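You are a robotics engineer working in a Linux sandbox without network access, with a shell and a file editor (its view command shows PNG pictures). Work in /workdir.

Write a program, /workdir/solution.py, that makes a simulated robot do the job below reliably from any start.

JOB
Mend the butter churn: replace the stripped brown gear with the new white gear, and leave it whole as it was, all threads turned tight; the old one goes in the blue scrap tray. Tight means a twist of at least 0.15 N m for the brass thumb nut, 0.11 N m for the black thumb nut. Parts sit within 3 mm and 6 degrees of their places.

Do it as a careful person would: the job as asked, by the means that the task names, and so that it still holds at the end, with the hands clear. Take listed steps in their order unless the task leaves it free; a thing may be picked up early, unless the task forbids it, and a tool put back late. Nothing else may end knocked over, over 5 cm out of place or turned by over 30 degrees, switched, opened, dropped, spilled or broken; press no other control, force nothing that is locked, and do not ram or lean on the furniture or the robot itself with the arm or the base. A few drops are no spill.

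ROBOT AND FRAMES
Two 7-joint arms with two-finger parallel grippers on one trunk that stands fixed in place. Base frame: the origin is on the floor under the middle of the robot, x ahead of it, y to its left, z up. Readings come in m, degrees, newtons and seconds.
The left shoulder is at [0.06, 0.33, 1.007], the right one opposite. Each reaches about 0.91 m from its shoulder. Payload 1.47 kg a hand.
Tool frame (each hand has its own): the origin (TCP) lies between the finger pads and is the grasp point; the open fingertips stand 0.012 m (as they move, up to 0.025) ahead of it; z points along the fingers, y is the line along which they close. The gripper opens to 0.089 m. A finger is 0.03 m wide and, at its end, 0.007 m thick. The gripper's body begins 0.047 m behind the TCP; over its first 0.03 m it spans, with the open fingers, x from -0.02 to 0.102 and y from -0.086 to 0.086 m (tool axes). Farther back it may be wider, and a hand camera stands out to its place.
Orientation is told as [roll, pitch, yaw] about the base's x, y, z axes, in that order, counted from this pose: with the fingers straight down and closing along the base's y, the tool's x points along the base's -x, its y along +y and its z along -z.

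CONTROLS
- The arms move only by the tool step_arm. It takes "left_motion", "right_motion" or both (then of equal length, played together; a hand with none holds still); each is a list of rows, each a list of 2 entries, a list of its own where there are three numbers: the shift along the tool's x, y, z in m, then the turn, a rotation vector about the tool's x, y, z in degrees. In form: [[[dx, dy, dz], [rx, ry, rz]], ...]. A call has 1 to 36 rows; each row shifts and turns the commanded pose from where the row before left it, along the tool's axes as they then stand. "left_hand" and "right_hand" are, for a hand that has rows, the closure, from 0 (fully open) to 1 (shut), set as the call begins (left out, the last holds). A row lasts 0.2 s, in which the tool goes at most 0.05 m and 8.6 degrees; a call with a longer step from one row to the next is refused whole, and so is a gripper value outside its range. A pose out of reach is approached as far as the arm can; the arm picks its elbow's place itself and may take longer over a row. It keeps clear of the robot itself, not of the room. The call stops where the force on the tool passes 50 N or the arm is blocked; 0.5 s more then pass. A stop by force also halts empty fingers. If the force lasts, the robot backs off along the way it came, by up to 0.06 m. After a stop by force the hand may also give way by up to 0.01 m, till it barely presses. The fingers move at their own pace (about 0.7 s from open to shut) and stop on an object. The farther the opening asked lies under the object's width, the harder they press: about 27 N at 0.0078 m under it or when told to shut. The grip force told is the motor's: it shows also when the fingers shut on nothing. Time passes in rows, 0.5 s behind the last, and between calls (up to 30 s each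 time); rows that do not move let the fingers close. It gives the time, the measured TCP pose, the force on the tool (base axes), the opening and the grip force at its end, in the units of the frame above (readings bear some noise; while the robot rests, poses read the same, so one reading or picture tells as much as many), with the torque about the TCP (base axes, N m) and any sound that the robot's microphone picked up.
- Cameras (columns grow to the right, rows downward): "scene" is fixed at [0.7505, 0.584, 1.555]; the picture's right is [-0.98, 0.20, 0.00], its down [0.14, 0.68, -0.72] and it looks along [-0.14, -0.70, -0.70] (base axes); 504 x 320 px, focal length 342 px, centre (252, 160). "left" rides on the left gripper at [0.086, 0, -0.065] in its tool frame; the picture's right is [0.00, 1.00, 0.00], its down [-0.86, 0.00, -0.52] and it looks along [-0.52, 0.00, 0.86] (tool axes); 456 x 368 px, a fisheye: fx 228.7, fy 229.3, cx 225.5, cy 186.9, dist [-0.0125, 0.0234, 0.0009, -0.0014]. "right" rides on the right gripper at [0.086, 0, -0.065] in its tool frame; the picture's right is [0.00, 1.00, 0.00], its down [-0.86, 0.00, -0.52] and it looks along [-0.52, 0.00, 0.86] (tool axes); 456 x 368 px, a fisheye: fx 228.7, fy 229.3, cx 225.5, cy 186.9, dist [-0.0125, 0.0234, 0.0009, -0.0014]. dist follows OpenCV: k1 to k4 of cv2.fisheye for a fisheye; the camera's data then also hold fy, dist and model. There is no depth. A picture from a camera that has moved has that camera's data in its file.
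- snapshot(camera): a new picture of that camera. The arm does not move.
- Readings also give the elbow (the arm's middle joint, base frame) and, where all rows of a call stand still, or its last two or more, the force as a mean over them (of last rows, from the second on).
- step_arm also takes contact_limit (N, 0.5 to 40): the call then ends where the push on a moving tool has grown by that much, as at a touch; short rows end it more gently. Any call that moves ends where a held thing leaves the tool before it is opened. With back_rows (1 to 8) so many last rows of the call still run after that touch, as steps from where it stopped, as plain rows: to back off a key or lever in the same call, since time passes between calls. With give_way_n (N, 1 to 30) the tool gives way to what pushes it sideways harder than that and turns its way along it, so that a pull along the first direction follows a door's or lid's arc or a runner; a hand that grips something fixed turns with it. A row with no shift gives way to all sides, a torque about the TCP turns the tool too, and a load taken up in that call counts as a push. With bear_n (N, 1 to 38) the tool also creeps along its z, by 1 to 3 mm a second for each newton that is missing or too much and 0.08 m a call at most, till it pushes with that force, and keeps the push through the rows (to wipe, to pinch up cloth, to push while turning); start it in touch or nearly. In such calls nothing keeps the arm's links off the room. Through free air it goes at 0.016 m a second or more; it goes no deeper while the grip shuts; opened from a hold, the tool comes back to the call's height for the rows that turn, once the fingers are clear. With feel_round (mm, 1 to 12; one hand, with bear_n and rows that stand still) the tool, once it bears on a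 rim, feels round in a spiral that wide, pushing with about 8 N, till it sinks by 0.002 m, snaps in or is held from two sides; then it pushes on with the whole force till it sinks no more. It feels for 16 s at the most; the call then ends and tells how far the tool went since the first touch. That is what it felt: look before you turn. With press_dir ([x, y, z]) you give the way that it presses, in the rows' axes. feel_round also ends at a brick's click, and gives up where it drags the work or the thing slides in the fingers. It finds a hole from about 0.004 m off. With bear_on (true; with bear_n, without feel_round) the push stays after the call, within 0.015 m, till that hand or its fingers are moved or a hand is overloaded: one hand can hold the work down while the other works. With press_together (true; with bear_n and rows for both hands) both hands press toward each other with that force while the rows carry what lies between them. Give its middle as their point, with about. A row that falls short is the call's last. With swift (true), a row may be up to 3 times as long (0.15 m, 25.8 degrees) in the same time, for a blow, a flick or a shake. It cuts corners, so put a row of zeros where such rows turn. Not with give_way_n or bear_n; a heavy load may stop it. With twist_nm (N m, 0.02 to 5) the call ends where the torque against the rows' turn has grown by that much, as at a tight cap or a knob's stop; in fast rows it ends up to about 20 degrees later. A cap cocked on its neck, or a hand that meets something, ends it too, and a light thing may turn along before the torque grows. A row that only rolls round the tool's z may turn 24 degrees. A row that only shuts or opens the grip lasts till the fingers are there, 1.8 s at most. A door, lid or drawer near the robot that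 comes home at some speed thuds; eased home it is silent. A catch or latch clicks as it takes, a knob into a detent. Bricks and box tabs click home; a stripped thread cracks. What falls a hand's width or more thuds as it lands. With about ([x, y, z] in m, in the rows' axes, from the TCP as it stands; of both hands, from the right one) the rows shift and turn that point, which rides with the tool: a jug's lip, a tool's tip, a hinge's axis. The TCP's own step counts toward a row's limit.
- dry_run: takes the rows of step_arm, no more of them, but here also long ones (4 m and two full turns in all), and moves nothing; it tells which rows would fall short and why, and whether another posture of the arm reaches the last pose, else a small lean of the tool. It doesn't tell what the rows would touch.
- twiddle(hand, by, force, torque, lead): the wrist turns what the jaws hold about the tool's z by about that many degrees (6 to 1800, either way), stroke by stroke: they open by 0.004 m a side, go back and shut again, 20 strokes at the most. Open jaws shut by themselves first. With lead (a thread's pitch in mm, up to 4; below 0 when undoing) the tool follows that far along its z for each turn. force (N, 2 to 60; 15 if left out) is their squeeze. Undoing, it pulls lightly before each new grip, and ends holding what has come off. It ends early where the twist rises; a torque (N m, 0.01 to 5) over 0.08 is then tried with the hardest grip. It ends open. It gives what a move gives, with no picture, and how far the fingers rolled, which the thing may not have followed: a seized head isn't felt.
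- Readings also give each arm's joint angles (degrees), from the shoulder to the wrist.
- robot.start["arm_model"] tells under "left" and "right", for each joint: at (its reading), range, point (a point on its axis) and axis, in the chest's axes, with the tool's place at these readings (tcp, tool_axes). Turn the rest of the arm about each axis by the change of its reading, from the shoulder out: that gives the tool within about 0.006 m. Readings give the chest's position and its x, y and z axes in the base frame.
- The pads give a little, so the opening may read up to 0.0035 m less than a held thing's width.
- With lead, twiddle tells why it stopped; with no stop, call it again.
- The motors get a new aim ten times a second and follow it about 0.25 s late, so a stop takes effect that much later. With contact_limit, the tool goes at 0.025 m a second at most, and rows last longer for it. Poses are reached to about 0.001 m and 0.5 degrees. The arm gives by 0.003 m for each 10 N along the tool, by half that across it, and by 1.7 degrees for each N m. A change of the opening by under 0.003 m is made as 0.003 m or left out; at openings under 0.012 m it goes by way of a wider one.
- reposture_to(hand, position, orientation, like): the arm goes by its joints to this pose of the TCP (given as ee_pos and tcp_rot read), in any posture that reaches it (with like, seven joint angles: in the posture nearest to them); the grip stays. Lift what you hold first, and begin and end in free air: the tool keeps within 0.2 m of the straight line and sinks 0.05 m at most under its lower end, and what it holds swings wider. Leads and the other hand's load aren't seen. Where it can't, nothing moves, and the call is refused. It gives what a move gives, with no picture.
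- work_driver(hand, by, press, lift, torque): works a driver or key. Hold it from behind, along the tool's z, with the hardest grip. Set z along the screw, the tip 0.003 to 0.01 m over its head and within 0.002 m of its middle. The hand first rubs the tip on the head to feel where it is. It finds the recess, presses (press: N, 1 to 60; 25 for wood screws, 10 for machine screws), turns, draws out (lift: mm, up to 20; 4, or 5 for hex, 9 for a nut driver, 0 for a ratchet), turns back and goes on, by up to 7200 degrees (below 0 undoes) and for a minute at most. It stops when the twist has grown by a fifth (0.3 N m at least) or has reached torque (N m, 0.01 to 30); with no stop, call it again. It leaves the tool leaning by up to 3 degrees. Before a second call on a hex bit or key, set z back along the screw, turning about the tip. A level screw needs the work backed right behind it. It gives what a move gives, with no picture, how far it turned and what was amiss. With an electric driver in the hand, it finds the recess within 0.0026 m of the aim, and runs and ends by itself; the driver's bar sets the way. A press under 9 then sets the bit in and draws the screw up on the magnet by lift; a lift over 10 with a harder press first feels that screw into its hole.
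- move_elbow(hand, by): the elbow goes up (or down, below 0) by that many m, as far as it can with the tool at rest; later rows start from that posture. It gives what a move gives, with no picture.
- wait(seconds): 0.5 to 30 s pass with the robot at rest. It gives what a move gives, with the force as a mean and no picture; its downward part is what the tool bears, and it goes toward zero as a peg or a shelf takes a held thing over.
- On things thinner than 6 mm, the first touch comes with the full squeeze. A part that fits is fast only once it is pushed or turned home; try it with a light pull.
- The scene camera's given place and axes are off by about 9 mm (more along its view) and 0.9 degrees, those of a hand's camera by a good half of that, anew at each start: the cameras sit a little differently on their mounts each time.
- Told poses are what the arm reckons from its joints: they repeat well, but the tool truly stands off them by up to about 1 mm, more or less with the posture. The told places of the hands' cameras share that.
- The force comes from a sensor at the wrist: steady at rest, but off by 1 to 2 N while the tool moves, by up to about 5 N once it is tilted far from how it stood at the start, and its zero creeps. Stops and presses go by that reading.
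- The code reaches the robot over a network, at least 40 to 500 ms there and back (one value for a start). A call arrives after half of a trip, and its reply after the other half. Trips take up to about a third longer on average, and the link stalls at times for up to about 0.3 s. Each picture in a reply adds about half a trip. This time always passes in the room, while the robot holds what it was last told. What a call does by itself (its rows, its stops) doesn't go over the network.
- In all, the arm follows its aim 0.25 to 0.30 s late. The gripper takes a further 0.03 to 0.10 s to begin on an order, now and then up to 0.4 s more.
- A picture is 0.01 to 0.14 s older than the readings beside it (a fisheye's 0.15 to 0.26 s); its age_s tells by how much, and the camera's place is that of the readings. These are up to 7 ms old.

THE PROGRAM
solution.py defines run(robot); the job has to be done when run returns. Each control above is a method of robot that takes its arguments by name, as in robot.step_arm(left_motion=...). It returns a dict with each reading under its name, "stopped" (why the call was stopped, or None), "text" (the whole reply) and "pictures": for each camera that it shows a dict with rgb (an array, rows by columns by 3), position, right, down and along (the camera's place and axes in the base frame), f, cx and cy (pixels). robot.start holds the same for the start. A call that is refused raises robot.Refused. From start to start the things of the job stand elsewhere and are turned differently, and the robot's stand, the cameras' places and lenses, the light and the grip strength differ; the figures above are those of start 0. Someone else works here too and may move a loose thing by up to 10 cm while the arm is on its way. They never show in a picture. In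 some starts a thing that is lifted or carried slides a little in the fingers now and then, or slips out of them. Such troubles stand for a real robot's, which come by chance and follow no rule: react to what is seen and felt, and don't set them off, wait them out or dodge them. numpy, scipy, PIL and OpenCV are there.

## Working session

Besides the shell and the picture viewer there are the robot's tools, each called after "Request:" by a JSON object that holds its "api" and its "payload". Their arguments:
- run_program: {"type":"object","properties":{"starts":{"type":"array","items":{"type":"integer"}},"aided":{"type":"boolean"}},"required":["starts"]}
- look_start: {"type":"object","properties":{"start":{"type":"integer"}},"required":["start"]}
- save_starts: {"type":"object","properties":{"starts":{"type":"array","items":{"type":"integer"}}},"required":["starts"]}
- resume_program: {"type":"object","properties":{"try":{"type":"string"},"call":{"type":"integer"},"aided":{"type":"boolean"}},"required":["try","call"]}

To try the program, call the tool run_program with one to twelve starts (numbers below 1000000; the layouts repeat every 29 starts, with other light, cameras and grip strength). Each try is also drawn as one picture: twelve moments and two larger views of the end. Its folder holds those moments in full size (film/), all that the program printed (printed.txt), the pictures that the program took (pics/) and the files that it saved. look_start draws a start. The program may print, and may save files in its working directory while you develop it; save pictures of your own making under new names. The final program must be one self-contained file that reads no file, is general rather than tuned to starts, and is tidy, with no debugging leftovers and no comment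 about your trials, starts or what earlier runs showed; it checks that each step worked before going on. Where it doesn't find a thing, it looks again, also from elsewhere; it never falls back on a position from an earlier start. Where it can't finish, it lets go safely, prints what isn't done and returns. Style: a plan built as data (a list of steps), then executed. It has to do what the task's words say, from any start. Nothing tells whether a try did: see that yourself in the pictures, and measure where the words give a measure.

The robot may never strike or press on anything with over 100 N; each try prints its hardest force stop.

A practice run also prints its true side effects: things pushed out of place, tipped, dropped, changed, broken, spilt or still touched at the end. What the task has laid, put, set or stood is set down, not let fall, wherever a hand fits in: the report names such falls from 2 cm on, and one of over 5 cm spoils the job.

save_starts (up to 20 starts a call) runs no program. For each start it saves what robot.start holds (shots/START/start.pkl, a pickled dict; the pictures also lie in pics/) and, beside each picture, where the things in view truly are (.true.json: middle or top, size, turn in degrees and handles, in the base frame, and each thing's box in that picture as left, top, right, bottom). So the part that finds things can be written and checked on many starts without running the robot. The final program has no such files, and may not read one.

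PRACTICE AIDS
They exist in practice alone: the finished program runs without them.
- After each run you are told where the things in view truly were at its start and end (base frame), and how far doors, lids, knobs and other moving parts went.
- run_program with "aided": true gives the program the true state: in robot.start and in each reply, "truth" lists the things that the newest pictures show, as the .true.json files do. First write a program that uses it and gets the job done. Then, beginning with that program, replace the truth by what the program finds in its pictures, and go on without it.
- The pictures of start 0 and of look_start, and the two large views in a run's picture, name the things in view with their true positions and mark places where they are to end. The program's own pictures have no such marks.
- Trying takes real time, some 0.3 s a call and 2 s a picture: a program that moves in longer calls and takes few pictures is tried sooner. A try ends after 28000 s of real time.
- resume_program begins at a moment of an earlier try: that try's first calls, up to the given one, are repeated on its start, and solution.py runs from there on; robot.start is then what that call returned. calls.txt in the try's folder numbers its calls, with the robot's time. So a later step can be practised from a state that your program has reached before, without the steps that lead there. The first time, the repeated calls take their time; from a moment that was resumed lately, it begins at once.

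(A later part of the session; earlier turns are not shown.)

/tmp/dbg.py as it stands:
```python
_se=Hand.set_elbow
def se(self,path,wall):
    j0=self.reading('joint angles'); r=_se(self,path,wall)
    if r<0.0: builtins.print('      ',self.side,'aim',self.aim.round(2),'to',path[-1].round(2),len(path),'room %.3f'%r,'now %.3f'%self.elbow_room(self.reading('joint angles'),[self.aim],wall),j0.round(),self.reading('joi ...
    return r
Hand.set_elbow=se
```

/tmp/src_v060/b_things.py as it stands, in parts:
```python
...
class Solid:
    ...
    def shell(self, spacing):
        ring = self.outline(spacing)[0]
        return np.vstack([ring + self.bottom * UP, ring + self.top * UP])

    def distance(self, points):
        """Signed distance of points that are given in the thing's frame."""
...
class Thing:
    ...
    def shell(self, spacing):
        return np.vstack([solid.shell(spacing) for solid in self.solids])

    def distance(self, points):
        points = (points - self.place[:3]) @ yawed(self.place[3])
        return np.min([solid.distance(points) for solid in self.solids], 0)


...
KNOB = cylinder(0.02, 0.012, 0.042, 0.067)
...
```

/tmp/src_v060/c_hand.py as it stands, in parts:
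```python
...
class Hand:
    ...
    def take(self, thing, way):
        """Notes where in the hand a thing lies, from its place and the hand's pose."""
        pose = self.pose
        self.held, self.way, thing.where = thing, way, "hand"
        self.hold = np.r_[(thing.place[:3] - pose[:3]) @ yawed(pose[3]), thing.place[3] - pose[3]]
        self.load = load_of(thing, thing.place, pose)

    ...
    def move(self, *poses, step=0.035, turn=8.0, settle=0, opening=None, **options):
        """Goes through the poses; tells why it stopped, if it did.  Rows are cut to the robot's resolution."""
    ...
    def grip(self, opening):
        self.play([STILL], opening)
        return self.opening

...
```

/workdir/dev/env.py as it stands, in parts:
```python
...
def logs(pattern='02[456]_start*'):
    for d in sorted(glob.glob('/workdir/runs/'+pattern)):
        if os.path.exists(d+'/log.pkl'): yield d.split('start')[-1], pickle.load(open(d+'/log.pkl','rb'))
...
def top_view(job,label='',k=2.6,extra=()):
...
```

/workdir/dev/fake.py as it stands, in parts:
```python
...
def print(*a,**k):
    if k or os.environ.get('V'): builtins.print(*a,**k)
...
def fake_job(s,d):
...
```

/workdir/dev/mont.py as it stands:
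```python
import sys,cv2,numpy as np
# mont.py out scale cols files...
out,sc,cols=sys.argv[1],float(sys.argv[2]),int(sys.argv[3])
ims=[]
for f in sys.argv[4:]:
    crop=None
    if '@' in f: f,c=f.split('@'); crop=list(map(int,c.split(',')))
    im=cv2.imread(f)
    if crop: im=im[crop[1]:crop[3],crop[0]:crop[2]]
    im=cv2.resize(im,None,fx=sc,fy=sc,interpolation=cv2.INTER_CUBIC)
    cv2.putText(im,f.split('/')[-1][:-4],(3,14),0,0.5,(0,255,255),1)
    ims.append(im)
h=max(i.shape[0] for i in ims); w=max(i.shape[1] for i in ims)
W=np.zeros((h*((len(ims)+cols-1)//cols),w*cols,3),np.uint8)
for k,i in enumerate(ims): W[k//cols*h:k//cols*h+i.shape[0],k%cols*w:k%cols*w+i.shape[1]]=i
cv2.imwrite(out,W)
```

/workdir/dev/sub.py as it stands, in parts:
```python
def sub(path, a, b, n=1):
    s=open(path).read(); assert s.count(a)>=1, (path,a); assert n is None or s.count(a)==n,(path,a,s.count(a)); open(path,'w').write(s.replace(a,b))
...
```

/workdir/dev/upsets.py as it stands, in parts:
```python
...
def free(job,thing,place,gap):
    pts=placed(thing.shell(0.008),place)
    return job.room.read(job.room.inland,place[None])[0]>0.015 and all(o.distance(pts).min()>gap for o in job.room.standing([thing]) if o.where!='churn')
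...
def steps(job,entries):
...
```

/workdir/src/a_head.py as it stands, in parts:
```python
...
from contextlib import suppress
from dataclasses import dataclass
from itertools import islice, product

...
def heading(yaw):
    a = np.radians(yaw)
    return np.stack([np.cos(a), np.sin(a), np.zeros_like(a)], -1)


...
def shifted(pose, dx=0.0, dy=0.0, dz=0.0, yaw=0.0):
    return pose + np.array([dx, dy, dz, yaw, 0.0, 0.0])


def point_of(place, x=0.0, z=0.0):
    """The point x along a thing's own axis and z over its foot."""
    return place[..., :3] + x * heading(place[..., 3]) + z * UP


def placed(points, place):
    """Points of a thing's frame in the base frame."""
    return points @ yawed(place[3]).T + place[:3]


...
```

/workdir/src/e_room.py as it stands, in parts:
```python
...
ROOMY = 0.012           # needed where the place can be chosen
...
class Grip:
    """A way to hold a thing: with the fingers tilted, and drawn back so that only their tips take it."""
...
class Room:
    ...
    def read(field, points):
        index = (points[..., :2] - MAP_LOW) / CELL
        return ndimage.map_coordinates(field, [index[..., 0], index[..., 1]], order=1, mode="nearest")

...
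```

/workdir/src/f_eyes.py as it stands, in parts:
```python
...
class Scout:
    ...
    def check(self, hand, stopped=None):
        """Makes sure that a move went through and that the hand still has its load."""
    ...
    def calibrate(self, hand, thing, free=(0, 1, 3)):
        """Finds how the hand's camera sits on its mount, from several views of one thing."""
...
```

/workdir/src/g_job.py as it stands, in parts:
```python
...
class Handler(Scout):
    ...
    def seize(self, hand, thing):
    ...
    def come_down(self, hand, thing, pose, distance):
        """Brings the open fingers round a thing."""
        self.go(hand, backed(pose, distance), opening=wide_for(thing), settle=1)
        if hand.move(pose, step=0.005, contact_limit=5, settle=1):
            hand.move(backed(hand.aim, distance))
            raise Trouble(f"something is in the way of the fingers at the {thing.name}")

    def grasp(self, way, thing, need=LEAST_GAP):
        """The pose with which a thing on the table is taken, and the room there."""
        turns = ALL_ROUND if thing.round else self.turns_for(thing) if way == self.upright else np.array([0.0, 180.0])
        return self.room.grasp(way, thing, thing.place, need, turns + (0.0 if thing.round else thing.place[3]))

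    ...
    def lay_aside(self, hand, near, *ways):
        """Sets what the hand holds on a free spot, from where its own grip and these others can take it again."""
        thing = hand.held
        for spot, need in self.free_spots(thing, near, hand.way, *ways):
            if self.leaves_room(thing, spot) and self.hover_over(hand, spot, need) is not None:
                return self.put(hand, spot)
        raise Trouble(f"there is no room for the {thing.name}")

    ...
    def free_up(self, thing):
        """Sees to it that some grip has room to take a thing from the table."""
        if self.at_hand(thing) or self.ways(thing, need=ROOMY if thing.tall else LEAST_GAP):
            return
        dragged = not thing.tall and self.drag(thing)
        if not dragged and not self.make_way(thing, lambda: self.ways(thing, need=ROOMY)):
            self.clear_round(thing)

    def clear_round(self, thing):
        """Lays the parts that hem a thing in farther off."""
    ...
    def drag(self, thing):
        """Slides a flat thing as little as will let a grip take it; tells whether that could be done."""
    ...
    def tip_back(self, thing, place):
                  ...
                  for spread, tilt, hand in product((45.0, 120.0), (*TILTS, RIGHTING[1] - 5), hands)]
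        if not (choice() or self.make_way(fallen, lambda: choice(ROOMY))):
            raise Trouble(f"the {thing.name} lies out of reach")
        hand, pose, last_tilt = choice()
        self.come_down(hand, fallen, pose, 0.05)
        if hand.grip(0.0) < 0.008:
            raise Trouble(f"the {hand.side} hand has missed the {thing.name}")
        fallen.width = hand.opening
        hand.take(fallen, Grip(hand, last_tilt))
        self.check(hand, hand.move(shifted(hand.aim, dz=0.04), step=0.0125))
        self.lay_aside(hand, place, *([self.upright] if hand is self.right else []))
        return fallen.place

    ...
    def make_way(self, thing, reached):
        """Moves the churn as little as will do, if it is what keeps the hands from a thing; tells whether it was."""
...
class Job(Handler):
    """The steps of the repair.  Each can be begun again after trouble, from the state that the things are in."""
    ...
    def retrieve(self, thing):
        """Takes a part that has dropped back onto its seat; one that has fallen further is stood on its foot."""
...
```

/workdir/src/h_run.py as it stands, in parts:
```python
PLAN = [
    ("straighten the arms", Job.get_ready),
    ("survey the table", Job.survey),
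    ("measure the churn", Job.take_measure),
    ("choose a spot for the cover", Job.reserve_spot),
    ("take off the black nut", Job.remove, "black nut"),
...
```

View /tmp/m.png

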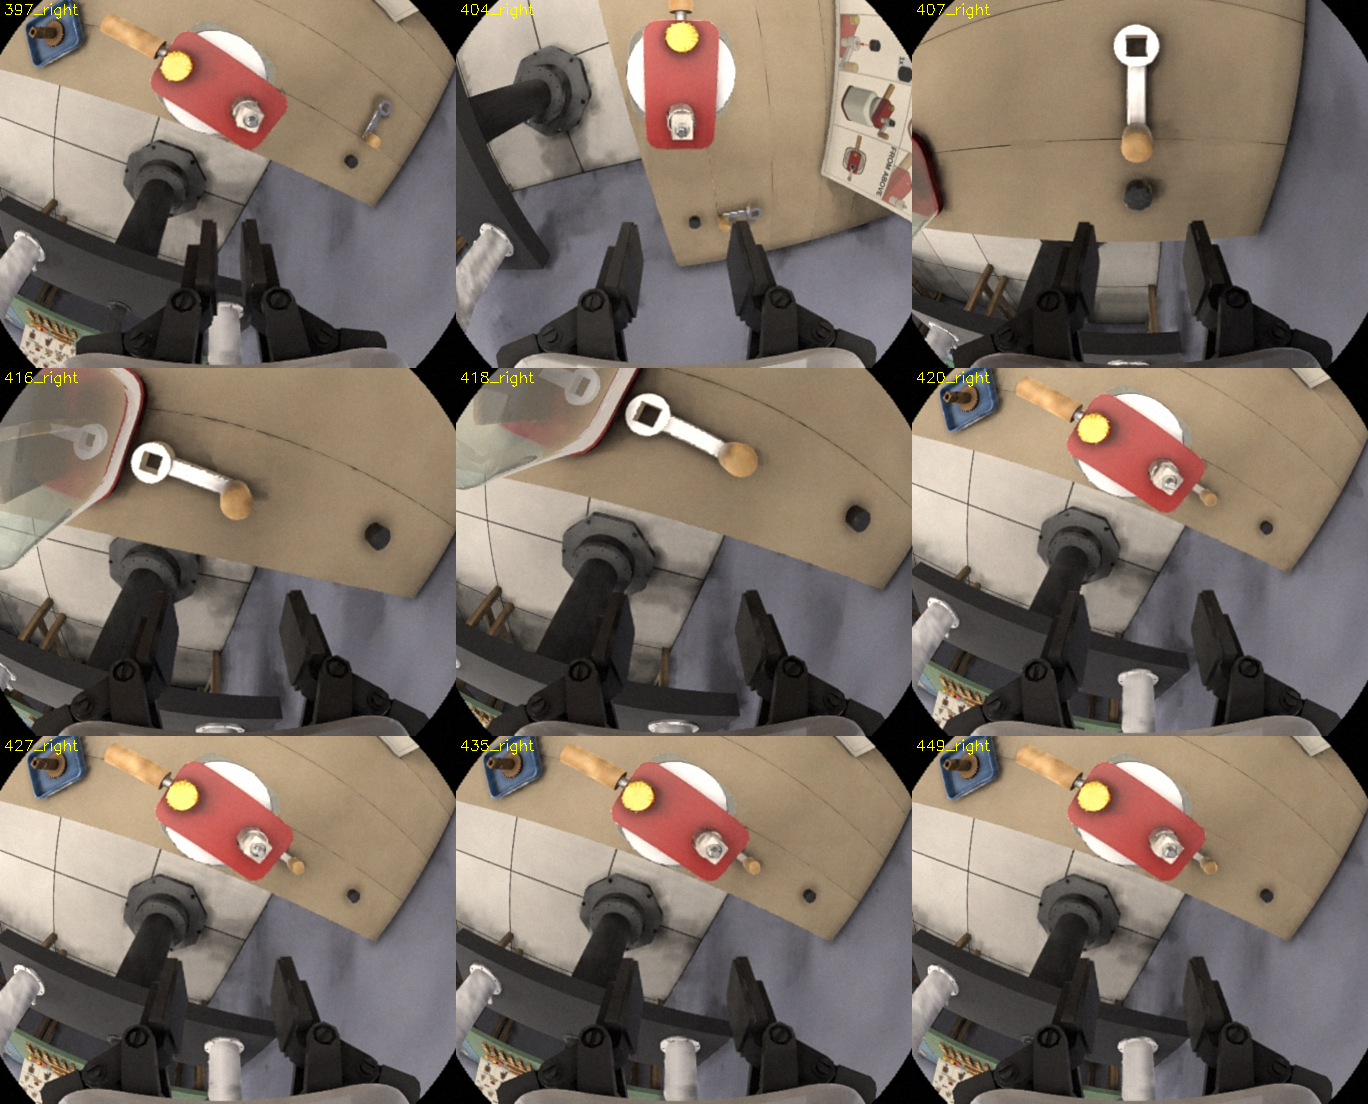

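View /tmp/m2.png

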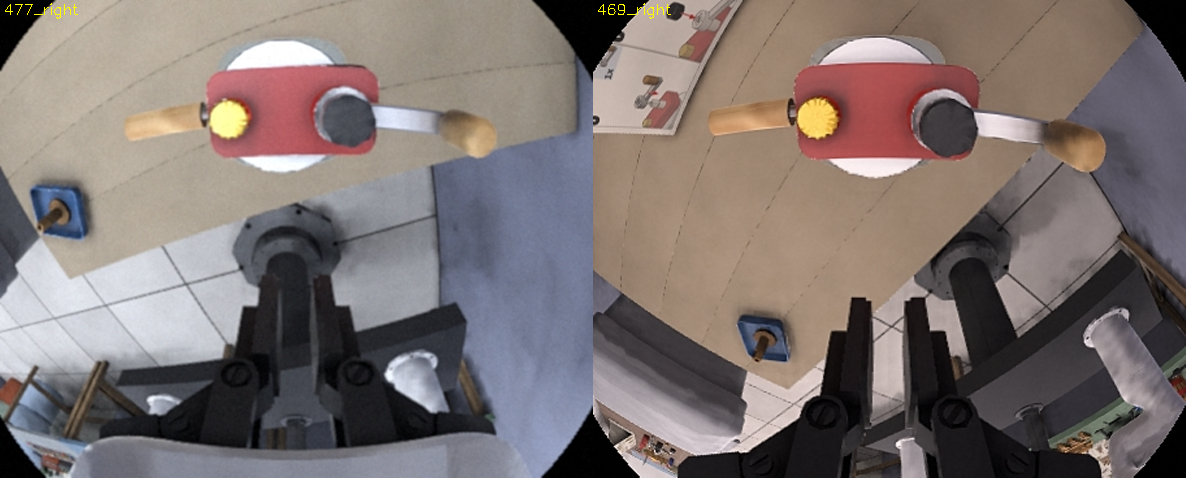

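```bash
cd /workdir && cat dev/upsets.py; echo ------; cat dev/resume2.py; echo ------; cat dev/resume.py; echo -----; cat dev/sub.py
```

```text
# planner-level test: parts that are moved or fall.  usage: upsets.py MODE N [PART]
import os; os.environ['OMP_NUM_THREADS']=os.environ['OPENBLAS_NUM_THREADS']='1'
__name__='x'; exec(open('/workdir/dev/fake.py').read()); __name__='__main__'
from multiprocessing import Pool
cv2.setNumThreads(1)
def free(job,thing,place,gap):
    pts=placed(thing.shell(0.008),place)
    return job.room.read(job.room.inland,place[None])[0]>0.015 and all(o.distance(pts).min()>gap for o in job.room.standing([thing]) if o.where!='churn')
class UpsetJob(FakeJob):
    upset=None; lying=None; info=''
    def locate(self,hand,thing,yaw=None,height=0.19):
        u=self.upset
        if u and u[0]=='move' and u[1]==thing.name and thing.where=='table':
            self.upset=None
            for _ in range(50):
                p=thing.place+np.r_[self.rng.uniform(0.055,0.1)*heading(self.rng.uniform(0,360))[:2],0,0]
                if free(self,thing,p,0.03) and min(norm(p[:2]-h.shoulder[:2]) for h in (self.left,self.right))<max(0.8,min(norm(thing.place[:2]-h.shoulder[:2]) for h in (self.left,self.right))):
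                    self.moves[thing.name]=p; self.info=f'moved to {p[:2].round(3)}'; break
        return FakeJob.locate(self,hand,thing,yaw,height)
    def go(self,hand,goal,opening=None,ignore=(),settle=0):
        u=self.upset; thing=hand.held
        if u and u[0]=='fall' and thing and u[1]==thing.name and norm(goal[:3]-hand.aim[:3])>0.06 and self.rng.random()<0.7:
            self.upset=None
            path=self.room.route(hand,goal,hand.opening,ignore); poses=sampled([hand.aim,*path],0.01,4.0); k=self.rng.integers(0,len(poses))
            hand.move(*poses[:k:3],poses[k]); at=hand.held_place; h=at[2]-0.74
            hand.move(poses[min(k+5,len(poses)-1)]); hand.give_up('lost'); hand.grip(wide_for(thing))
            lying=bool(thing.lies) and self.rng.random()<min(0.6,4*h)
            for n in range(200):
                p=np.r_[at[:2]+self.rng.normal(0,0.005+0.15*h+0.001*n,2),0.74,self.rng.uniform(0,360)]
                if free(self,thing,p,0.003+0.012*lying): break
            self.true=p; self.lying=thing.lies[0] if lying else None
            self.info=f"fell to {p[:2].round(3)} {'lying %.0f'%p[3] if lying else 'flat'}"
            raise Trouble('slip')
        try: return FakeJob.go(self,hand,goal,opening,ignore,settle)
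        except Trouble:
            self.why=('route' if self.room.route(hand,goal,max(hand.opening,opening or 0),ignore) is None else 'elbow',hand.aim.round(2),goal.round(2),self.room.gaps(hand,np.array([hand.aim,goal]),max(hand.opening,opening or 0),hand.load,ignore)); raise
    def retrieve(self,thing):
        if self.true is not None: thing.place,self.true=self.true,None
        return FakeJob.retrieve(self,thing)
    def lie_of(self,thing):
        self.locate(self.hand_near(thing),thing,height=0.16); return self.lying,thing.place.copy()
    def tip_back(self,thing,place):
        self.tilt0=None; r=FakeJob.tip_back(self,thing,place)
        if self.tilt0 is not None and self.tilt1-self.tilt0>50: self.lying=None
        self.notes.append(f'tip{self.tilt0}>{self.tilt1}'); return r
    def come_down(self,hand,thing,pose,distance):
        FakeJob.come_down(self,hand,thing,pose,distance); self.tilt0=round(float(-pose[4:]@heading(pose[3])[:2])); self.robot.width=max(thing.width*0.6,0.02)
    def put(self,hand,place,where='table'):
        self.tilt1=hand.way.tilt; FakeJob.put(self,hand,place,where)
    true=None
_grip=Hand.grip
def _g(self,opening): return _grip(self,opening if opening>0 else self.robot.width)
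Hand.grip=_g
def _feel(self,dz,force,step=0.003):
    f=sys._getframe(1).f_code.co_name
    over={'put':-dz-(self.held.slack+CLEAR if self.held else 0),'insert':0.011,'feel_top':0.012,'press_and_slide':0.01}.get(f,0)
    self.move(shifted(self.aim,dz=dz+over)); return over>0
Hand.feel=_feel
def steps(job,entries):
    for title,step,*a in entries:
        errs=[]
        for _ in range(4):
            try: job.recover(); getattr(UpsetJob,step.__name__)(job,*a); break
            except Trouble as e:
                errs.append(str(e))
                if os.environ.get('W'): builtins.print('   ',job.info,e,'>'.join(f.name for f in traceback.extract_tb(e.__traceback__)[1:] if f.name!='go'),getattr(job,'why',''))
        else: return f'{title}: {errs[-1]}'
def one(a):
    s,d=a; job=fake_job(s,d); job.__class__=UpsetJob; job.calibrate(job.right,job.churn); out=[]
    for i,entry in list(enumerate(PLAN))[3:]:
        if len(entry)>2 and (MODE=='fall' or i>=8):
            for n in range(N):
                if CASES and f'{s}/{KEY[entry[1:]]}/{n}' not in CASES: continue
                j=copy.deepcopy(job); j.rng=np.random.default_rng([int(s),KEY[entry[1:]],n]); j.upset=(MODE,entry[2]); j.notes=[]; t=time.time()
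                later=[e for e in PLAN[i+1:] if e[2:]==entry[2:]]
                try: err=steps(j,[entry]); 
                except Exception: err=traceback.format_exc()
                if not err and later and not j.upset:
                    k=PLAN.index(later[0])
                    try: err=steps(j,PLAN[i+1:k+1] if N<0 else [later[0]] if False else [e for e in PLAN[i+1:k+1]][-1:]) if False else probe(j,entry[2])
                    except Exception: err=traceback.format_exc()
                if not err and j.churn_home is not None:
                    err=steps(j,[('restore',Job.restore_churn)])
                if j.upset is None and j.info:
                    out.append((entry[2],bool(err),f'{s}/{KEY[entry[1:]]}/{n} {j.info} churn {j.churn.place[:2].round(2)} {j.notes and [x for x in j.notes if x[0]!="E"][:7]} {err} {time.time()-t:.0f}s'))
                    if err: cv2.imwrite(f'/tmp/ups/{s}_{i}_{n}.png',top_view(j,f'{s} {i} {n} {entry[2]}',extra=[j.things[entry[2]].place]))
        assert not steps(job,[entry])
    return out
def probe(j,name):
    """can the part that was taken off be fetched again?"""
    for _ in range(3):
        try: j.bring_near(j.things[name]); j.pick(j.upright,j.things[name]); j.lay_aside(j.right,j.churn.place+[-0.03,-0.17,0,0]); return None
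        except Trouble as e: err=f'later: {e}'
    return err
KEY={(Job.remove,'black nut'):3,(Job.remove,'crank'):4,(Job.remove,'brass nut'):5,(Job.remove,'cover'):6,(Job.scrap,'brown gear'):7,(Job.install,'white gear'):8,(Job.install,'cover'):10,(Job.install,'brass nut'):12,(Job.install,'crank'):13,(Job.install,'black nut'):14}
exec(open("/tmp/dbg.py").read()) if os.environ.get("D") else None
CASES=sys.argv[3:]; MODE,N=sys.argv[1],int(sys.argv[2]); os.system('rm -rf /tmp/ups; mkdir /tmp/ups')
with Pool(2) as P: R=sum(P.map(one,[a for a in logs() if not CASES or any(c.startswith(a[0]+'/') for c in CASES)],1),[])
open('/tmp/ups.txt','w').write('\n'.join(r[2] for r in R))
for name in sorted({r[0] for r in R}): builtins.print(name,sum(r[1] for r in R if r[0]==name),'of',sum(r[0]==name for r in R))
for r in R:
    if r[1] or CASES: builtins.print(r[2].replace("'",""))
------
"""usage: resume2.py RUNDIR STEP CALL THING X Y [LAST]: like resume.py, for a moment at which THING has been lost at X, Y"""
import sys, subprocess
run, step, call, thing, x, y = sys.argv[1:7]
subprocess.run(["python3", "/workdir/dev/resume.py", run, step, *sys.argv[7:]], capture_output=True)
open("/tmp/res.py", "a").write(f'''
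_N0 = {call}
_init3 = Scout.__init__
def _losing(self, robot):
    _init3(self, robot)
    for h in (self.left, self.right):
        h.reply = robot.start; h.held, h.load = None, NO_LOAD
        h.aim = h.rest.copy(); p = h.pose; h.aim[3] = h.outward(p); h.aim = h.pose
    t = self.things["{thing}"]; t.where, t.place = "lost", np.array([{x}, {y}, 0.9, 0.0])
Scout.__init__ = _losing
''')
------
"""usage: resume.py RUNDIR STEP [LAST] -> writes /tmp/res.py (tail), prints the call to resume at"""
import sys, pickle, base64, zlib, numpy as np
run, step = sys.argv[1], int(sys.argv[2]); last = int(sys.argv[3]) + 1 if len(sys.argv) > 3 else 99
n, state = pickle.load(open(f"/workdir/runs/{run}/ckpt.pkl", "rb"))[step]
start = pickle.load(open(f"/workdir/runs/{run}/log.pkl", "rb"))["start"]
for k in ("inland", "open"):
    if state["room"].get(k) is not None: state["room"][k] = state["room"][k].astype(np.float32)
blob = base64.b64encode(zlib.compress(pickle.dumps((state, {k: start[k] for k in ("arm_model", "chest position")})))).decode()
open("/tmp/res.py", "w").write(f'''
import base64, zlib
_S, _START = pickle.loads(zlib.decompress(base64.b64decode("{blob}")))
_N0 = {n}
PLAN = PLAN[{step}:{last}]
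_init2 = Scout.__init__
def _resuming(self, robot):
    robot.start = {{**_S["left"]["reply"], **_S["right"]["reply"], **robot.start, **_START}}
    _init2(self, robot)
    vars(self).update(_S["job"]); vars(self.room).update(_S["room"])
    for n, s in _S["things"].items():
        for k in ("where", "place"): setattr(self.things[n], k, s[k])
    for side in ("left", "right"):
        h = getattr(self, side); vars(h).update(_S[side]); h.held = h.held and self.things[h.held]
Scout.__init__ = _resuming
''')
print("resume at call", n)
-----
def sub(path, a, b, n=1):
    s=open(path).read(); assert s.count(a)>=1, (path,a); assert n is None or s.count(a)==n,(path,a,s.count(a)); open(path,'w').write(s.replace(a,b))
def between(path, a, b, new):
    s=open(path).read(); i=s.index(a); k=s.index(b,i+1) if b else len(s); open(path,'w').write(s[:i]+new+s[k:])
A,B,C,D,E,F,G,H=['/workdir/src/'+n+'.py' for n in 'a_head b_things c_hand d_vision e_room f_eyes g_job h_run'.split()]
```

```bash
cd /workdir && cat dev/fake.py; echo -----; cat dev/logtail.py; echo ----; cat dev/droptail.py
```

```text
# kinematic stand-in for the robot: tests the planner on the logged tables
exec(open('/workdir/dev/env.py').read())
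import copy, traceback, builtins
def print(*a,**k):
    if k or os.environ.get('V'): builtins.print(*a,**k)
class Refused(Exception): pass
class Fake:
    Refused=Refused
    def __init__(self,start):
        self.start=start; self.calls=0; self.rows=0; self.least=1; self.job=None; self.reply=dict(start,stopped=None,text='')
    def set(self,side,pos,axes):
        self.reply=dict(self.reply); self.reply[side+'_ee_pos']=list(pos)
        self.reply[side+'_tcp_rot']=list(Rotation.from_matrix(axes@FINGERS_DOWN).as_euler('xyz',degrees=True))
    def get(self,side):
        return np.array(self.reply[side+'_ee_pos']),Rotation.from_euler('xyz',self.reply[side+'_tcp_rot'],degrees=True).as_matrix()@FINGERS_DOWN
    def reposture_to(self,hand,position,orientation,like):
        self.set(hand,position,Rotation.from_euler('xyz',orientation,degrees=True).as_matrix()@FINGERS_DOWN)
        if self.job and self.calls: self.job.notes.append(f"E{hand[0]}{self.reply[hand+'_joint angles'][2]:.0f}>{like[2]:.0f}")
        self.reply[hand+'_joint angles']=list(like); return self.reply
    def step_arm(self,**k):
        side='left' if 'left_motion' in k else 'right'; pos,axes=self.get(side); self.calls+=1; h=getattr(self.job,side); j=np.array(self.reply[side+'_joint angles'],float)
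        for s,r in k[side+'_motion']:
            pos=pos+axes@s; axes=axes@turned(np.array(r)); self.rows+=1
            for _ in range(2):
                P,A,tcp,miss=h.chain(j,pose_of(pos,axes,0.0)); J=np.c_[np.cross(A,tcp-P),A]; j=j+np.degrees(J@np.linalg.solve(J.T@J+0.0004*np.eye(6),miss))
            if j[3]<-3: j=h.posture(pose_of(pos,axes,0.0),j[2],j+[0,-25,0,45,0,-20,0])
            if side=='right' and self.job.room.wall: self.least=min(self.least,(P+BULGE[0]*h.sign*A)[[3,5],1].min()-BULGE[1]-self.job.room.wall)
        self.set(side,pos,axes)
        self.reply[side+'_joint angles']=list(j)
        if side+'_hand' in k: self.reply[side+'_gripper_width']=(1-k[side+'_hand'])*FULL_OPENING
        return self.reply
def _feel(self,dz,force,step=0.003):
    over={'put':0.018,'insert':0.011,'feel_top':0.012}.get(sys._getframe(1).f_code.co_name,0)
    self.move(shifted(self.aim,dz=dz+over)); return over>0
Hand.feel=_feel
class FakeJob(Job):
    notes=None
    def seize(self,hand,thing): hand.grip(thing.width)
    def locate(self,hand,thing,yaw=None,height=0.19):
        for _ in range(2):
            points=placed(np.vstack([m.solid.shell(0.012) for m in self.marks(thing) if m.edge]),thing.place)
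            self.go(hand,self.room.viewpoint(hand,thing,points,hand.outward(thing.place) if yaw is None else yaw,height),settle=1)
            if thing.name not in self.moves: break
            self.note(thing,self.moves.pop(thing.name))
    def calibrate(self,hand,thing,free=None):
        for turn,height in ((0,0.3),(-80,0.19),(0,0.17),(80,0.19)): self.locate(hand,thing,hand.outward(thing.place)+turn,height)
        hand.calibrated=True
    def in_place(self,hand,thing): return True
    def spot(self,thing,views,cells,least=0): return thing.place
    def read_crank(self): self.locate(self.right,self.churn)
    def start_thread(self,nut): pass
    def unscrew(self,nut,turns): self.right.roll(self.right.outward(self.right.aim)+WRIST_RANGE)
    def screw_down(self,nut): self.right.roll(self.right.outward(self.right.aim)+30)
    def square_gear(self): pass
    def shift_churn(self,place):
        if norm(place-self.churn.place)>0.01: self.notes.append(f'churn{(place-self.churn.place)[[0,1,3]]}')
        Job.shift_churn(self,place)
    def pick(self,way,thing):
        room=self.grasp(way,thing)[1]
        Job.pick(self,way,thing)
        if way!=self.upright or room<0.012: self.notes.append(f'{thing.name[:5]}:{way.hand.side[0]}{way.tilt:.0f}{"+"*bool(way.back)}/{room*1000:.0f}')
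_cache={}
def fake_job(s,d):
    L=d['log']; robot=Fake(d['start']); job=FakeJob(robot); job.notes=[]; job.moves={}; robot.job=job
    job.get_ready()
    job.room.table_z=L[3]['table_z']
    for n,t in (('churn','churn'),('tray','churn scrap'),('white gear','new white gear')):
        p=true_place(L,t); job.note(job.things[n],p if p is not None else L[-1]['things'][n][1])
    job.room.map_table([View(e['pic'],np.zeros(7)) for e in L[:3]]); job.room.table_z=0.74
    for y in (-0.33,-0.11,0.11): job.right.move(tool_pose(np.array([0.57,y,1.147]),180.0,30.0))
    return job
def play(s,d,verbose=False,prep=None):
    job=fake_job(s,d); t=time.time()
    if prep: prep(job)
    try:
        title='calibrate'; job.calibrate(job.right,job.churn)
        for title,step,*a in PLAN[3:]: getattr(FakeJob,step.__name__)(job,*a)
        r='ok'
    except Trouble as e:
        r=f'FAIL {title}: {e}'
        if verbose: traceback.print_exc()
    return job,f'{s} L{int(s)%29} {r} {job.notes} rows {job.robot.rows} least {job.robot.least:.3f} {time.time()-t:.0f}s'
if __name__=='__main__' and len(sys.argv)>1:
    for s,d in logs():
        if sys.argv[1]=='all' or s in sys.argv[1:] or sys.argv[1]==f'%{int(s)%2}': print(play(s,d,len(sys.argv)==2 and sys.argv[1].isdigit())[1],flush=True)
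-----
# ---- development only: logging
import pickle, sys, time, traceback, builtins, copy
_LOG, _TXT = [], open("trace.txt", "w")
_say = builtins.print
def print(*a):
    _TXT.write(" ".join(map(str, a)) + "\n"); _TXT.flush()
    if str(a[0]).startswith(("Trouble", "Not done", "The churn", "!")): _say(*a)
np.set_printoptions(precision=4, suppress=True, linewidth=220)
_NAMES = {"white gear": "new white gear", "brown gear": "stripped brown gear", "cover": "gear cover", "crank": "churn crank", "brass nut": "brass thumb nut", "black nut": "black thumb nut", "tray": "blue scrap tray", "churn": "butter churn"}
_JOB = []
class _Spy:
    def __init__(self, robot): self._r, self.start, self.Refused, self.n, self.t = robot, robot.start, robot.Refused, _N0, 0
    def __getattr__(self, name):
        def call(**k):
            r = getattr(self._r, name)(**k); self.n += 1
            side = k.get("hand") or ("left" if "left_motion" in k else "right")
            who = [f.name for f in traceback.extract_stack()[:-1] if f.filename.endswith("solution.py") and not f.name.startswith(("_", "<", "run", "play"))]
            if "time" in r:
                self.t = r["time"]; g = lambda n: np.array(r.get(f"{side}_{n}", []))
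                opts = {a: b for a, b in k.items() if "motion" not in a and a not in ("like", "position", "orientation")}
                rows = len(k.get(side + "_motion", []))
                extra = [l for l in r["text"].split("\n") if "sound" in l or "heard" in l]
                print(f"#{self.n} t{self.t:.0f} {side[0]} {'>'.join(who[-3:])} {rows}r {opts} p{g('ee_pos')} r{g('tcp_rot')} F{g('force')} T{g('ft_torque')} w{g('gripper_width')} j3 {g('joint angles')[2]}", (r["stopped"] or "")[:70], *extra)
            else:
                job = _JOB[0]; hand = getattr(job, k["camera"])
                _LOG.append(dict(n=self.n, who=who, side=hand.side, pic=r["pictures"][hand.side], truth=r.get("truth") or [], pose=hand.pose, opening=hand.opening, mount=hand.mount.copy(), held=hand.held and hand.held.name, hold=copy.copy(hand.hold), free=free_view(hand), table_z=job.room.table_z,
                                 things={n: (t.where, copy.copy(t.place)) for n, t in job.things.items()}))
                print(f"#{self.n} snap {len(_LOG) - 1} {'>'.join(who[-4:])}", *[f"[{t['name'].split()[-2][:5]}{t['name'].split()[-1][:1]} {t['centre']} {t.get('yaw', 0):.0f} {t.get('tilt')}]".replace(", ", " ") for t in _LOG[-1]["truth"] if "centre" in t and t['name'] in _NAMES.values()])
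            return r
        return call
_note = Scout.note
def _noting(self, thing, place):
    if place is not thing.place: print("   note", thing.name, place)
    return _note(self, thing, place)
Scout.note = _noting
_search, _fit = search, fit
def search(*a, **k):
    r = _search(*a, **k); print("   search", round(float(r[0]), 2), r[1]); return r
def fit(*a, **k):
    r = _fit(*a, **k); print("   fit", round(r[1], 2), r[0], a[0][0].mount if (k.get("seen") or len(a) > 5) else ""); return r
_init = Scout.__init__
def _initing(self, robot): _JOB.append(self); _init(self, robot)
Scout.__init__ = _initing
_run = run
def run(robot):
    spy = _Spy(robot)
    try:
        _run(spy)
    finally:
        job = _JOB[0]
        pickle.dump(dict(log=_LOG, start={k: v for k, v in robot.start.items() if k != "pictures"}), open("log.pkl", "wb"))
# checkpoints at the start of each step
_CKPT = {}
def _state(job):
    def hand(h): return {k: (v.name if isinstance(v, Thing) else None if isinstance(v, Grip) else copy.deepcopy(v)) for k, v in vars(h).items() if k not in ("robot", "reply")} | {"reply": {k: v for k, v in h.reply.items() if k not in ("pictures", "truth", "arm_model")}}
    simple = lambda o: {k: copy.deepcopy(v) for k, v in vars(o).items() if isinstance(v, (int, float, bool, np.ndarray, np.floating, type(None)))}
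    return dict(job=simple(job), room=simple(job.room), things={n: {"where": t.where, **simple(t)} for n, t in job.things.items()}, left=hand(job.left), right=hand(job.right))
def _wrapped(i, step):
    def _f(job, *a):
        _CKPT.setdefault(i, (job.robot.n, _state(job))); pickle.dump(_CKPT, open("ckpt.pkl", "wb"))
        print(f"== step {i} {step.__name__} {a}")
        return getattr(Job, step.__name__)(job, *a)
    return _f
PLAN = [(t, _wrapped(i, s), *a) for i, (t, s, *a) in enumerate(PLAN)]
_N0 = 0
def attempt(job, title, step, *arguments):
    try:
        step(job, *arguments)
        return True
    except Exception as trouble:
        print(f"Trouble at '{title}': {trouble}")
        if not isinstance(trouble, Trouble): print("! " + traceback.format_exc()[-700:])
        return False
def _telling(cls, name, show=lambda a, r: r):
    f = getattr(cls, name)
    def _g(self, *a, **k):
        r = f(self, *a, **k); print("  ", name, show(a, r)); return r
    _g.__name__ = name
    setattr(cls, name, _g)
_telling(Job, "feel_top", lambda a, r: (a[0].name, round(1000 * r, 1)))
_telling(Job, "tighten", lambda a, r: (a[0].name, "idle", a[1], r))
_telling(Hand, "set_elbow", lambda a, r: round(r, 3))
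_telling(Scout, "in_place")
_telling(Scout, "lie_of")
----
# ---- development only: lets things fall on the way
_RNG, _P, _DROPS = np.random.default_rng(int(time.time())), 0.4, {}
_ONLY, _P = ("white gear", "cover"), 0.6
_go = Scout.go
def _dropping(self, hand, goal, opening=None, ignore=(), settle=0):
    thing = hand.held
    if thing and thing.name in _ONLY and _DROPS.get(thing.name, 0) < 1 and _RNG.random() < _P and norm(goal[:3] - hand.aim[:3]) > 0.08:
        path = self.room.route(hand, goal, hand.opening, ignore)
        poses = sampled([hand.aim, *path], 0.01, 4.0)
        k = _RNG.integers(1, len(poses) - 1)
        hand.move(*poses[:k:3], poses[k])
        at = hand.held_place
        hand.move(poses[min(k + 5, len(poses) - 1)], opening=thing.width + 0.007)
        hand.grip(0.0)
        _DROPS[thing.name] = _DROPS.get(thing.name, 0) + 1
        self.robot._r.wait(seconds=2); self.robot.n += 2
        t = [t for t in self.robot._r.snapshot(camera="scene").get("truth") or [] if t["name"] == _NAMES[thing.name]]
        print("! drop", thing.name, "from", at[:3].round(3), "off seat", round(float(norm(at[:2] - self.seat_of(thing)[:2])), 3), "to", t and (t[0]["centre"], t[0].get("tilt")))
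        self.check(hand)
    _go(self, hand, goal, opening, ignore, settle)
Scout.go = _dropping
PLAN = PLAN[:12] + PLAN[15:16] + PLAN[-1:]
```

```bash
cd /workdir && cp -r src /tmp/src_v062 && python3 - <<'EOF'
exec(open('dev/sub.py').read())
sub(A,'from dataclasses import dataclass\n','from dataclasses import dataclass, replace\n')
sub(G,'''        dragged = not thing.tall and self.drag(thing)
        if not dragged and not self.make_way(thing, lambda: self.ways(thing, need=ROOMY)):
            self.clear_round(thing)
''','''        moved = (thing is self.crank and self.move_by_knob()) or (not thing.tall and self.drag(thing))
        if not moved and not self.make_way(thing, lambda: self.ways(thing, need=ROOMY)):
            self.clear_round(thing)

    def move_by_knob(self):
        """Carries the crank by its knob to a free spot; tells whether a hand has room for that."""
        crank = self.crank
        knob = replace(crank, solids=tuple(replace(solid, x=solid.x - KNOB.x) for solid in crank.solids), round=True,
                       width=KNOB.width, grip_z=0.043, place=np.r_[point_of(crank.place, KNOB.x), crank.place[3]])
        crank.where = "lost"        # till it is seen again
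        ways = self.ways(knob)
        if ways:
            way = max(ways, key=ways.get)
            self.come_down(way.hand, knob, self.grasp(way, knob)[0], 0.04)
            self.seize(way.hand, knob)
            self.carry_off(knob, way)
            crank.place = np.r_[point_of(knob.place, -KNOB.x), knob.place[3]]
        self.retrieve(crank)
        return bool(ways)

    def carry_off(self, thing, way):
        """Lifts what the fingers have just closed on, and sets it down on a free spot with that grip."""
        hand = way.hand
        hand.take(thing, way)
        self.check(hand, hand.move(shifted(hand.aim, dz=0.04), step=0.0125))
        self.lay_aside(hand, thing.place, *([self.upright] if hand is self.right else []))
''')
sub(G,'''        hand.take(fallen, Grip(hand, last_tilt))
        self.check(hand, hand.move(shifted(hand.aim, dz=0.04), step=0.0125))
        self.lay_aside(hand, place, *([self.upright] if hand is self.right else []))
''','''        self.carry_off(fallen, Grip(hand, last_tilt))
''')
EOF
awk 'length>120' src/*.py; cat dev/env.py | head -40
```

```text
import pickle,sys,time,glob,os
exec(''.join(open(f).read() for f in sorted(glob.glob('/workdir/src/*.py'))))
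np.set_printoptions(precision=4,suppress=True,linewidth=200)
def tr(entry,name):
    l=[t for t in entry['truth'] if t['name']==name]
    return l[0] if l else None
def draw(view,marks,place,span=1.5,scale=4,pad=12):
    e=edges(view,marks,place,span)
    px=view.pixels(e[:,:3]@yawed(place[3]).T+place[:3])
    if len(px)==0: return np.zeros((50,50,3),'u1')
    lo=np.maximum(px.min(0).astype(int)-pad,0); hi=px.max(0).astype(int)+pad
    im=cv2.resize(np.ascontiguousarray(view.picture['rgb'][lo[1]:hi[1],lo[0]:hi[0],::-1]),None,fx=scale,fy=scale,interpolation=cv2.INTER_CUBIC)
    for p,q,w in zip(px,e[:,3:5],e[:,7]):
        cv2.circle(im,tuple(((p-lo+0.5)*scale*16).astype(int)),20,(0,255,0),-1,cv2.LINE_AA,4)
        if w>0.3: cv2.circle(im,tuple(((q-lo+0.5)*scale*16).astype(int)),14,(255,0,0),-1,cv2.LINE_AA,4)
    return im
def sheet(ims,path='/tmp/m.png',width=2000):
    rows=[[]]
    for im in ims:
        if sum(i.shape[1] for i in rows[-1])+im.shape[1]>width and rows[-1]: rows.append([])
        rows[-1].append(im)
    H=sum(max(i.shape[0] for i in r) for r in rows); W=np.zeros((H,max(sum(i.shape[1] for i in r) for r in rows),3),'u1'); y=0
    for r in rows:
        x=0
        for i in r: W[y:y+i.shape[0],x:x+i.shape[1]]=i; x+=i.shape[1]
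        y+=max(i.shape[0] for i in r)
    cv2.imwrite(path,W)
def logs(pattern='02[456]_start*'):
    for d in sorted(glob.glob('/workdir/runs/'+pattern)):
        if os.path.exists(d+'/log.pkl'): yield d.split('start')[-1], pickle.load(open(d+'/log.pkl','rb'))
def true_place(log,name):
    """place of a thing from the first entry that lists it"""
    for e in log:
        if name=='churn':
            a,b=tr(e,'brass thumb nut'),tr(e,'black thumb nut')
            if a and b: return np.r_[(np.array(a['centre'][:2])+b['centre'][:2])/2,0.74,a['yaw']]
        elif tr(e,name): t=tr(e,name); return np.r_[(t.get('centre') or t['top'])[:2],0.74,t['yaw']]
def top_view(job,label='',k=2.6,extra=()):
    r=job.room; im=np.full(r.open.shape+(3,),255,'u1'); im[r.inland>0]=(170,205,225); im[r.open<0]=(150,150,150)
    im=cv2.resize(im,None,fx=k,fy=k,interpolation=cv2.INTER_NEAREST)
```

```bash
cd /workdir && cat > dev/byjar.py <<'EOF'
# planner-level test: a part stands close to the jar when it is due.  usage: byjar.py N PART [CASES]
import sys
_a=sys.argv[1:]; src=open('/workdir/dev/upsets.py').read(); exec(src[:src.index('CASES=sys.argv')])
N,PART,CASES=int(_a[0]),_a[1],_a[2:]
def one2(a):
    s,d=a; job=fake_job(s,d); job.__class__=UpsetJob; job.calibrate(job.right,job.churn); out=[]
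    k=[i for i,e in enumerate(PLAN) if e[1:]==(Job.install,PART)][0]
    assert not steps(job,PLAN[3:k])
    for n in range(N):
        if CASES and f'{s}/{n}' not in CASES: continue
        j=copy.deepcopy(job); rng=np.random.default_rng([int(s),n]); t=j.things[PART]; j.notes=[]; t0=time.time()
        for _ in range(2000):
            p=np.r_[j.churn.place[:2]+rng.uniform(0.07,0.13)*heading(rng.uniform(0,360))[:2],0.74,rng.uniform(0,360)]
            if free(j,t,p,0.002) and j.room.read(j.room.inland,placed(t.shell(0.01),p)).min()>0: break
        t.place=p; gap=j.churn.distance(placed(t.shell(0.004),p)).min()
        try:
            err=steps(j,[PLAN[k]])
            if not err and j.churn_home is not None: err=steps(j,[('restore',Job.restore_churn)])
        except Exception: err=traceback.format_exc()
        out.append((bool(err),f'{s}/{n} {p[[0,1,3]].round(3)} gap {gap:.3f} churn {j.churn.place[:2].round(2)} {[x for x in j.notes if x[0]!="E"][:7]} {err} {time.time()-t0:.0f}s'))
        if err: cv2.imwrite(f'/tmp/ups/{s}_{n}.png',top_view(j,f'{s} {n} {PART}',extra=[t.place]))
    return out
_k=Job.move_by_knob
def _kn(self): r=_k(self); self.notes.append(f'knob{int(r)}'); return r
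Job.move_by_knob=_kn
os.system('rm -rf /tmp/ups; mkdir /tmp/ups')
with Pool(2) as P: R=sum(P.map(one2,[a for a in logs() if not CASES or any(c.startswith(a[0]+'/') for c in CASES)],1),[])
open('/tmp/byjar.txt','w').write('\n'.join(r[1] for r in R))
builtins.print(PART,sum(r[0] for r in R),'of',len(R))
for r in R:
    if r[0] or CASES: builtins.print(r[1].replace("'",""))
EOF
time timeout 570 python3 dev/byjar.py 2 crank; grep -c knob1 /tmp/byjar.txt; grep -c knob0 /tmp/byjar.txt
```

```text
crank 4 of 58
37/1 [ 0.773 -0.117 52.135] gap 0.027 churn [ 0.66 -0.13] [knob1, knob1, knob1, knob1] fit the crank: the crank cant be brought where it has to go 2s
43/1 [  0.779  -0.214 102.979] gap 0.022 churn [ 0.67 -0.19] [knob0, knob0, knob0, knob0] fit the crank: the crank cant be brought where it has to go 11s
47/1 [  0.8    -0.261 293.453] gap 0.027 churn [ 0.7  -0.23] [knob1, knob1, knob1, knob1] fit the crank: the crank cant be brought where it has to go 4s
55/0 [ 0.8  -0.34 78.61] gap 0.030 churn [ 0.72 -0.25] [knob0, knob0, knob0, knob0] fit the crank: the crank cant be brought where it has to go 10s
35
17
real	4m9.265s
user	8m11.852s
sys	0m2.160s
```

```bash
cd /workdir && cat /tmp/byjar.txt | cut -c1-190 | grep knob | head -50; python3 dev/mont.py /tmp/m.png 1.0 2 /tmp/ups/*.png
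```

```text
30/0 [  0.723  -0.308 312.328] gap 0.023 churn [ 0.7 -0.2] ['knob1'] None 7s
30/1 [  0.752  -0.091 180.623] gap 0.038 churn [ 0.7 -0.2] ['knob1', 'knob1', 'crank:l8/13'] None 2s
31/0 [  0.743  -0.242 152.781] gap 0.026 churn [ 0.72 -0.35] ['knob1'] None 1s
31/1 [ 0.626 -0.241 23.779] gap 0.004 churn [ 0.72 -0.35] ['knob0', 'crank:r0/7'] None 2s
32/0 [  0.571  -0.294 350.004] gap 0.003 churn [ 0.62 -0.15] ['knob0', 'crank:r45/22'] None 5s
32/1 [ 0.735 -0.132 18.057] gap 0.045 churn [ 0.62 -0.15] ['knob1'] None 1s
33/0 [  0.581  -0.294 326.917] gap 0.004 churn [ 0.67 -0.25] ['knob0', 'churn[0.04 0.   0.  ]', 'crank:r0/9', 'churn[-0.04  0.    0.  ]'] None 2s
33/1 [  0.717  -0.371 198.403] gap 0.046 churn [ 0.67 -0.25] ['knob1', 'crank:l0/30'] None 7s
35/0 [ 0.805 -0.157  0.321] gap 0.042 churn [ 0.7  -0.23] ['knob0', 'churn[ 0.  -0.1  0. ]', 'crank:r16/15', 'churn[0.  0.1 0. ]'] None 3s
35/1 [  0.739  -0.112 154.298] gap 0.043 churn [ 0.7  -0.23] ['knob1', 'crank:r8/30'] None 2s
36/0 [  0.654  -0.326 183.989] gap 0.008 churn [ 0.69 -0.24] ['knob1', 'crank:r0/6'] None 2s
36/1 [ 0.764 -0.168 91.327] gap 0.019 churn [ 0.69 -0.24] ['knob1', 'knob1', 'crank:r16/30'] None 2s
37/0 [  0.614  -0.027 162.034] gap 0.035 churn [ 0.66 -0.13] ['knob1', 'crank:r31/29'] None 5s
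37/1 [ 0.773 -0.117 52.135] gap 0.027 churn [ 0.66 -0.13] ['knob1', 'knob1', 'knob1', 'knob1'] fit the crank: the crank can't be brought where it has to go 2s
38/0 [ 0.782 -0.279 14.229] gap 0.033 churn [ 0.68 -0.23] ['knob1', 'crank:r16/7'] None 5s
38/1 [ 0.691 -0.133  0.762] gap 0.027 churn [ 0.68 -0.23] ['knob0', 'churn[ 0.04 -0.05  0.  ]', 'crank:r0/9', 'churn[-0.04  0.05  0.  ]'] None 3s
39/0 [  0.595  -0.192 284.863] gap 0.009 churn [ 0.67 -0.15] ['knob1', 'crank:r31/29'] None 4s
40/0 [  0.567  -0.241 339.092] gap 0.033 churn [ 0.61 -0.13] ['knob1'] None 1s
40/1 [  0.699  -0.148 316.759] gap 0.019 churn [ 0.61 -0.13] ['knob1'] None 2s
41/1 [  0.657  -0.453 204.834] gap 0.033 churn [ 0.69 -0.35] ['knob1'] None 1s
42/0 [  0.763  -0.018 351.224] gap 0.034 churn [ 0.67 -0.08] ['knob0', 'churn[-0.04 -0.05  0.  ]', 'crank:r16/15', 'churn[0.0399 0.05   0.    ]'] None 3s
42/1 [  0.673   0.038 145.593] gap 0.039 churn [ 0.67 -0.08] ['knob1', 'crank:r16/30'] None 4s
43/0 [ 0.775 -0.159  7.211] gap 0.025 churn [ 0.67 -0.19] ['knob0', 'churn[-0.04 -0.05 30.  ]', 'crank:r8/14', 'churn[  0.04     0.0501 -30.    ]'] None 3s
43/1 [  0.779  -0.214 102.979] gap 0.022 churn [ 0.67 -0.19] ['knob0', 'knob0', 'knob0', 'knob0'] fit the crank: the crank can't be brought where it has to go 11s
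44/0 [  0.649  -0.095 146.077] gap 0.003 churn [ 0.65 -0.17] ['knob0', 'churn[ 0.   -0.05 30.  ]', 'crank:r38/14', 'churn[ -0.0001   0.05   -30.    ]'] None 3s
44/1 [ 0.655 -0.265  4.023] gap 0.018 churn [ 0.65 -0.17] ['knob1'] None 1s
45/0 [  0.58   -0.17  274.914] gap 0.024 churn [ 0.68 -0.15] ['knob1'] None 2s
45/1 [  0.719  -0.035 218.086] gap 0.002 churn [ 0.68 -0.15] ['knob0', 'churn[ 0.  -0.1  0. ]', 'crank:r8/26', 'churn[-0.      0.0999  0.    ]'] None 7s
46/0 [ 0.827 -0.14  98.125] gap 0.038 churn [ 0.72 -0.2 ] ['knob1', 'knob1', 'crank:l45/3'] None 2s
46/1 [  0.752  -0.124 344.689] gap 0.007 churn [ 0.72 -0.2 ] ['knob0', 'churn[ 0.  -0.1  0. ]', 'crank:r38/24', 'churn[0.  0.1 0. ]'] None 5s
47/0 [  0.699  -0.348 167.465] gap 0.037 churn [ 0.7  -0.23] ['knob1', 'crank:r31/29'] None 4s
47/1 [  0.8    -0.261 293.453] gap 0.027 churn [ 0.7  -0.23] ['knob1', 'knob1', 'knob1', 'knob1'] fit the crank: the crank can't be brought where it has to go 4s
48/0 [  0.613  -0.371 310.722] gap 0.029 churn [ 0.68 -0.28] ['knob1'] None 1s
48/1 [  0.569  -0.332 274.943] gap 0.034 churn [ 0.68 -0.28] ['knob1', 'crank:r0/9'] None 2s
49/0 [ 0.649 -0.25   4.891] gap 0.016 churn [ 0.69 -0.13] ['knob0', 'crank:r31/9'] None 1s
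49/1 [  0.695  -0.037 350.213] gap 0.020 churn [ 0.69 -0.13] ['knob0', 'churn[ 0.  -0.1  0. ]', 'crank:r38/30', 'churn[-0.   0.1  0. ]'] None 4s
50/0 [  0.745  -0.274 197.246] gap 0.042 churn [ 0.69 -0.17] ['knob1'] None 12s
50/1 [ 0.708 -0.29  20.274] gap 0.039 churn [ 0.69 -0.17] ['knob1'] None 1s
51/1 [  0.763  -0.097 309.643] gap 0.029 churn [ 0.67 -0.06] ['knob1'] None 1s
52/0 [ 0.742 -0.116 87.751] gap 0.013 churn [ 0.65 -0.13] ['knob1', 'crank:l24/30', 'crank:r0/11'] None 1s
52/1 [ 0.771 -0.141 20.166] gap 0.037 churn [ 0.65 -0.13] ['knob1'] None 1s
53/1 [  0.737  -0.144 239.866] gap 0.032 churn [ 0.66 -0.05] ['knob1', 'crank:r8/30'] None 1s
54/0 [  0.716  -0.119 163.904] gap 0.006 churn [ 0.63 -0.17] ['knob0', 'churn[ 0.  -0.1  0. ]', 'churn[-0.      0.0999  0.    ]'] None 3s
54/1 [  0.736  -0.166 114.484] gap 0.024 churn [ 0.63 -0.17] ['knob0', 'churn[ 0.  -0.1  0. ]', 'crank:r0/12', 'churn[-0.   0.1  0. ]'] None 3s
55/0 [ 0.8  -0.34 78.61] gap 0.030 churn [ 0.72 -0.25] ['knob0', 'knob0', 'knob0', 'knob0'] fit the crank: the crank can't be brought where it has to go 10s
55/1 [  0.732  -0.336 251.326] gap 0.006 churn [ 0.72 -0.25] ['knob1'] None 1s
56/0 [  0.774  -0.221 353.088] gap 0.035 churn [ 0.66 -0.23] ['knob1'] None 1s
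56/1 [  0.756  -0.296 292.715] gap 0.033 churn [ 0.66 -0.23] ['knob1'] None 1s
57/0 [ 0.559 -0.09  56.319] gap 0.013 churn [ 0.63 -0.15] ['knob1'] None 7s
57/1 [ 0.625  0.015 10.451] gap 0.020 churn [ 0.63 -0.15] ['knob0', 'crank:r0/4'] None 2s
```

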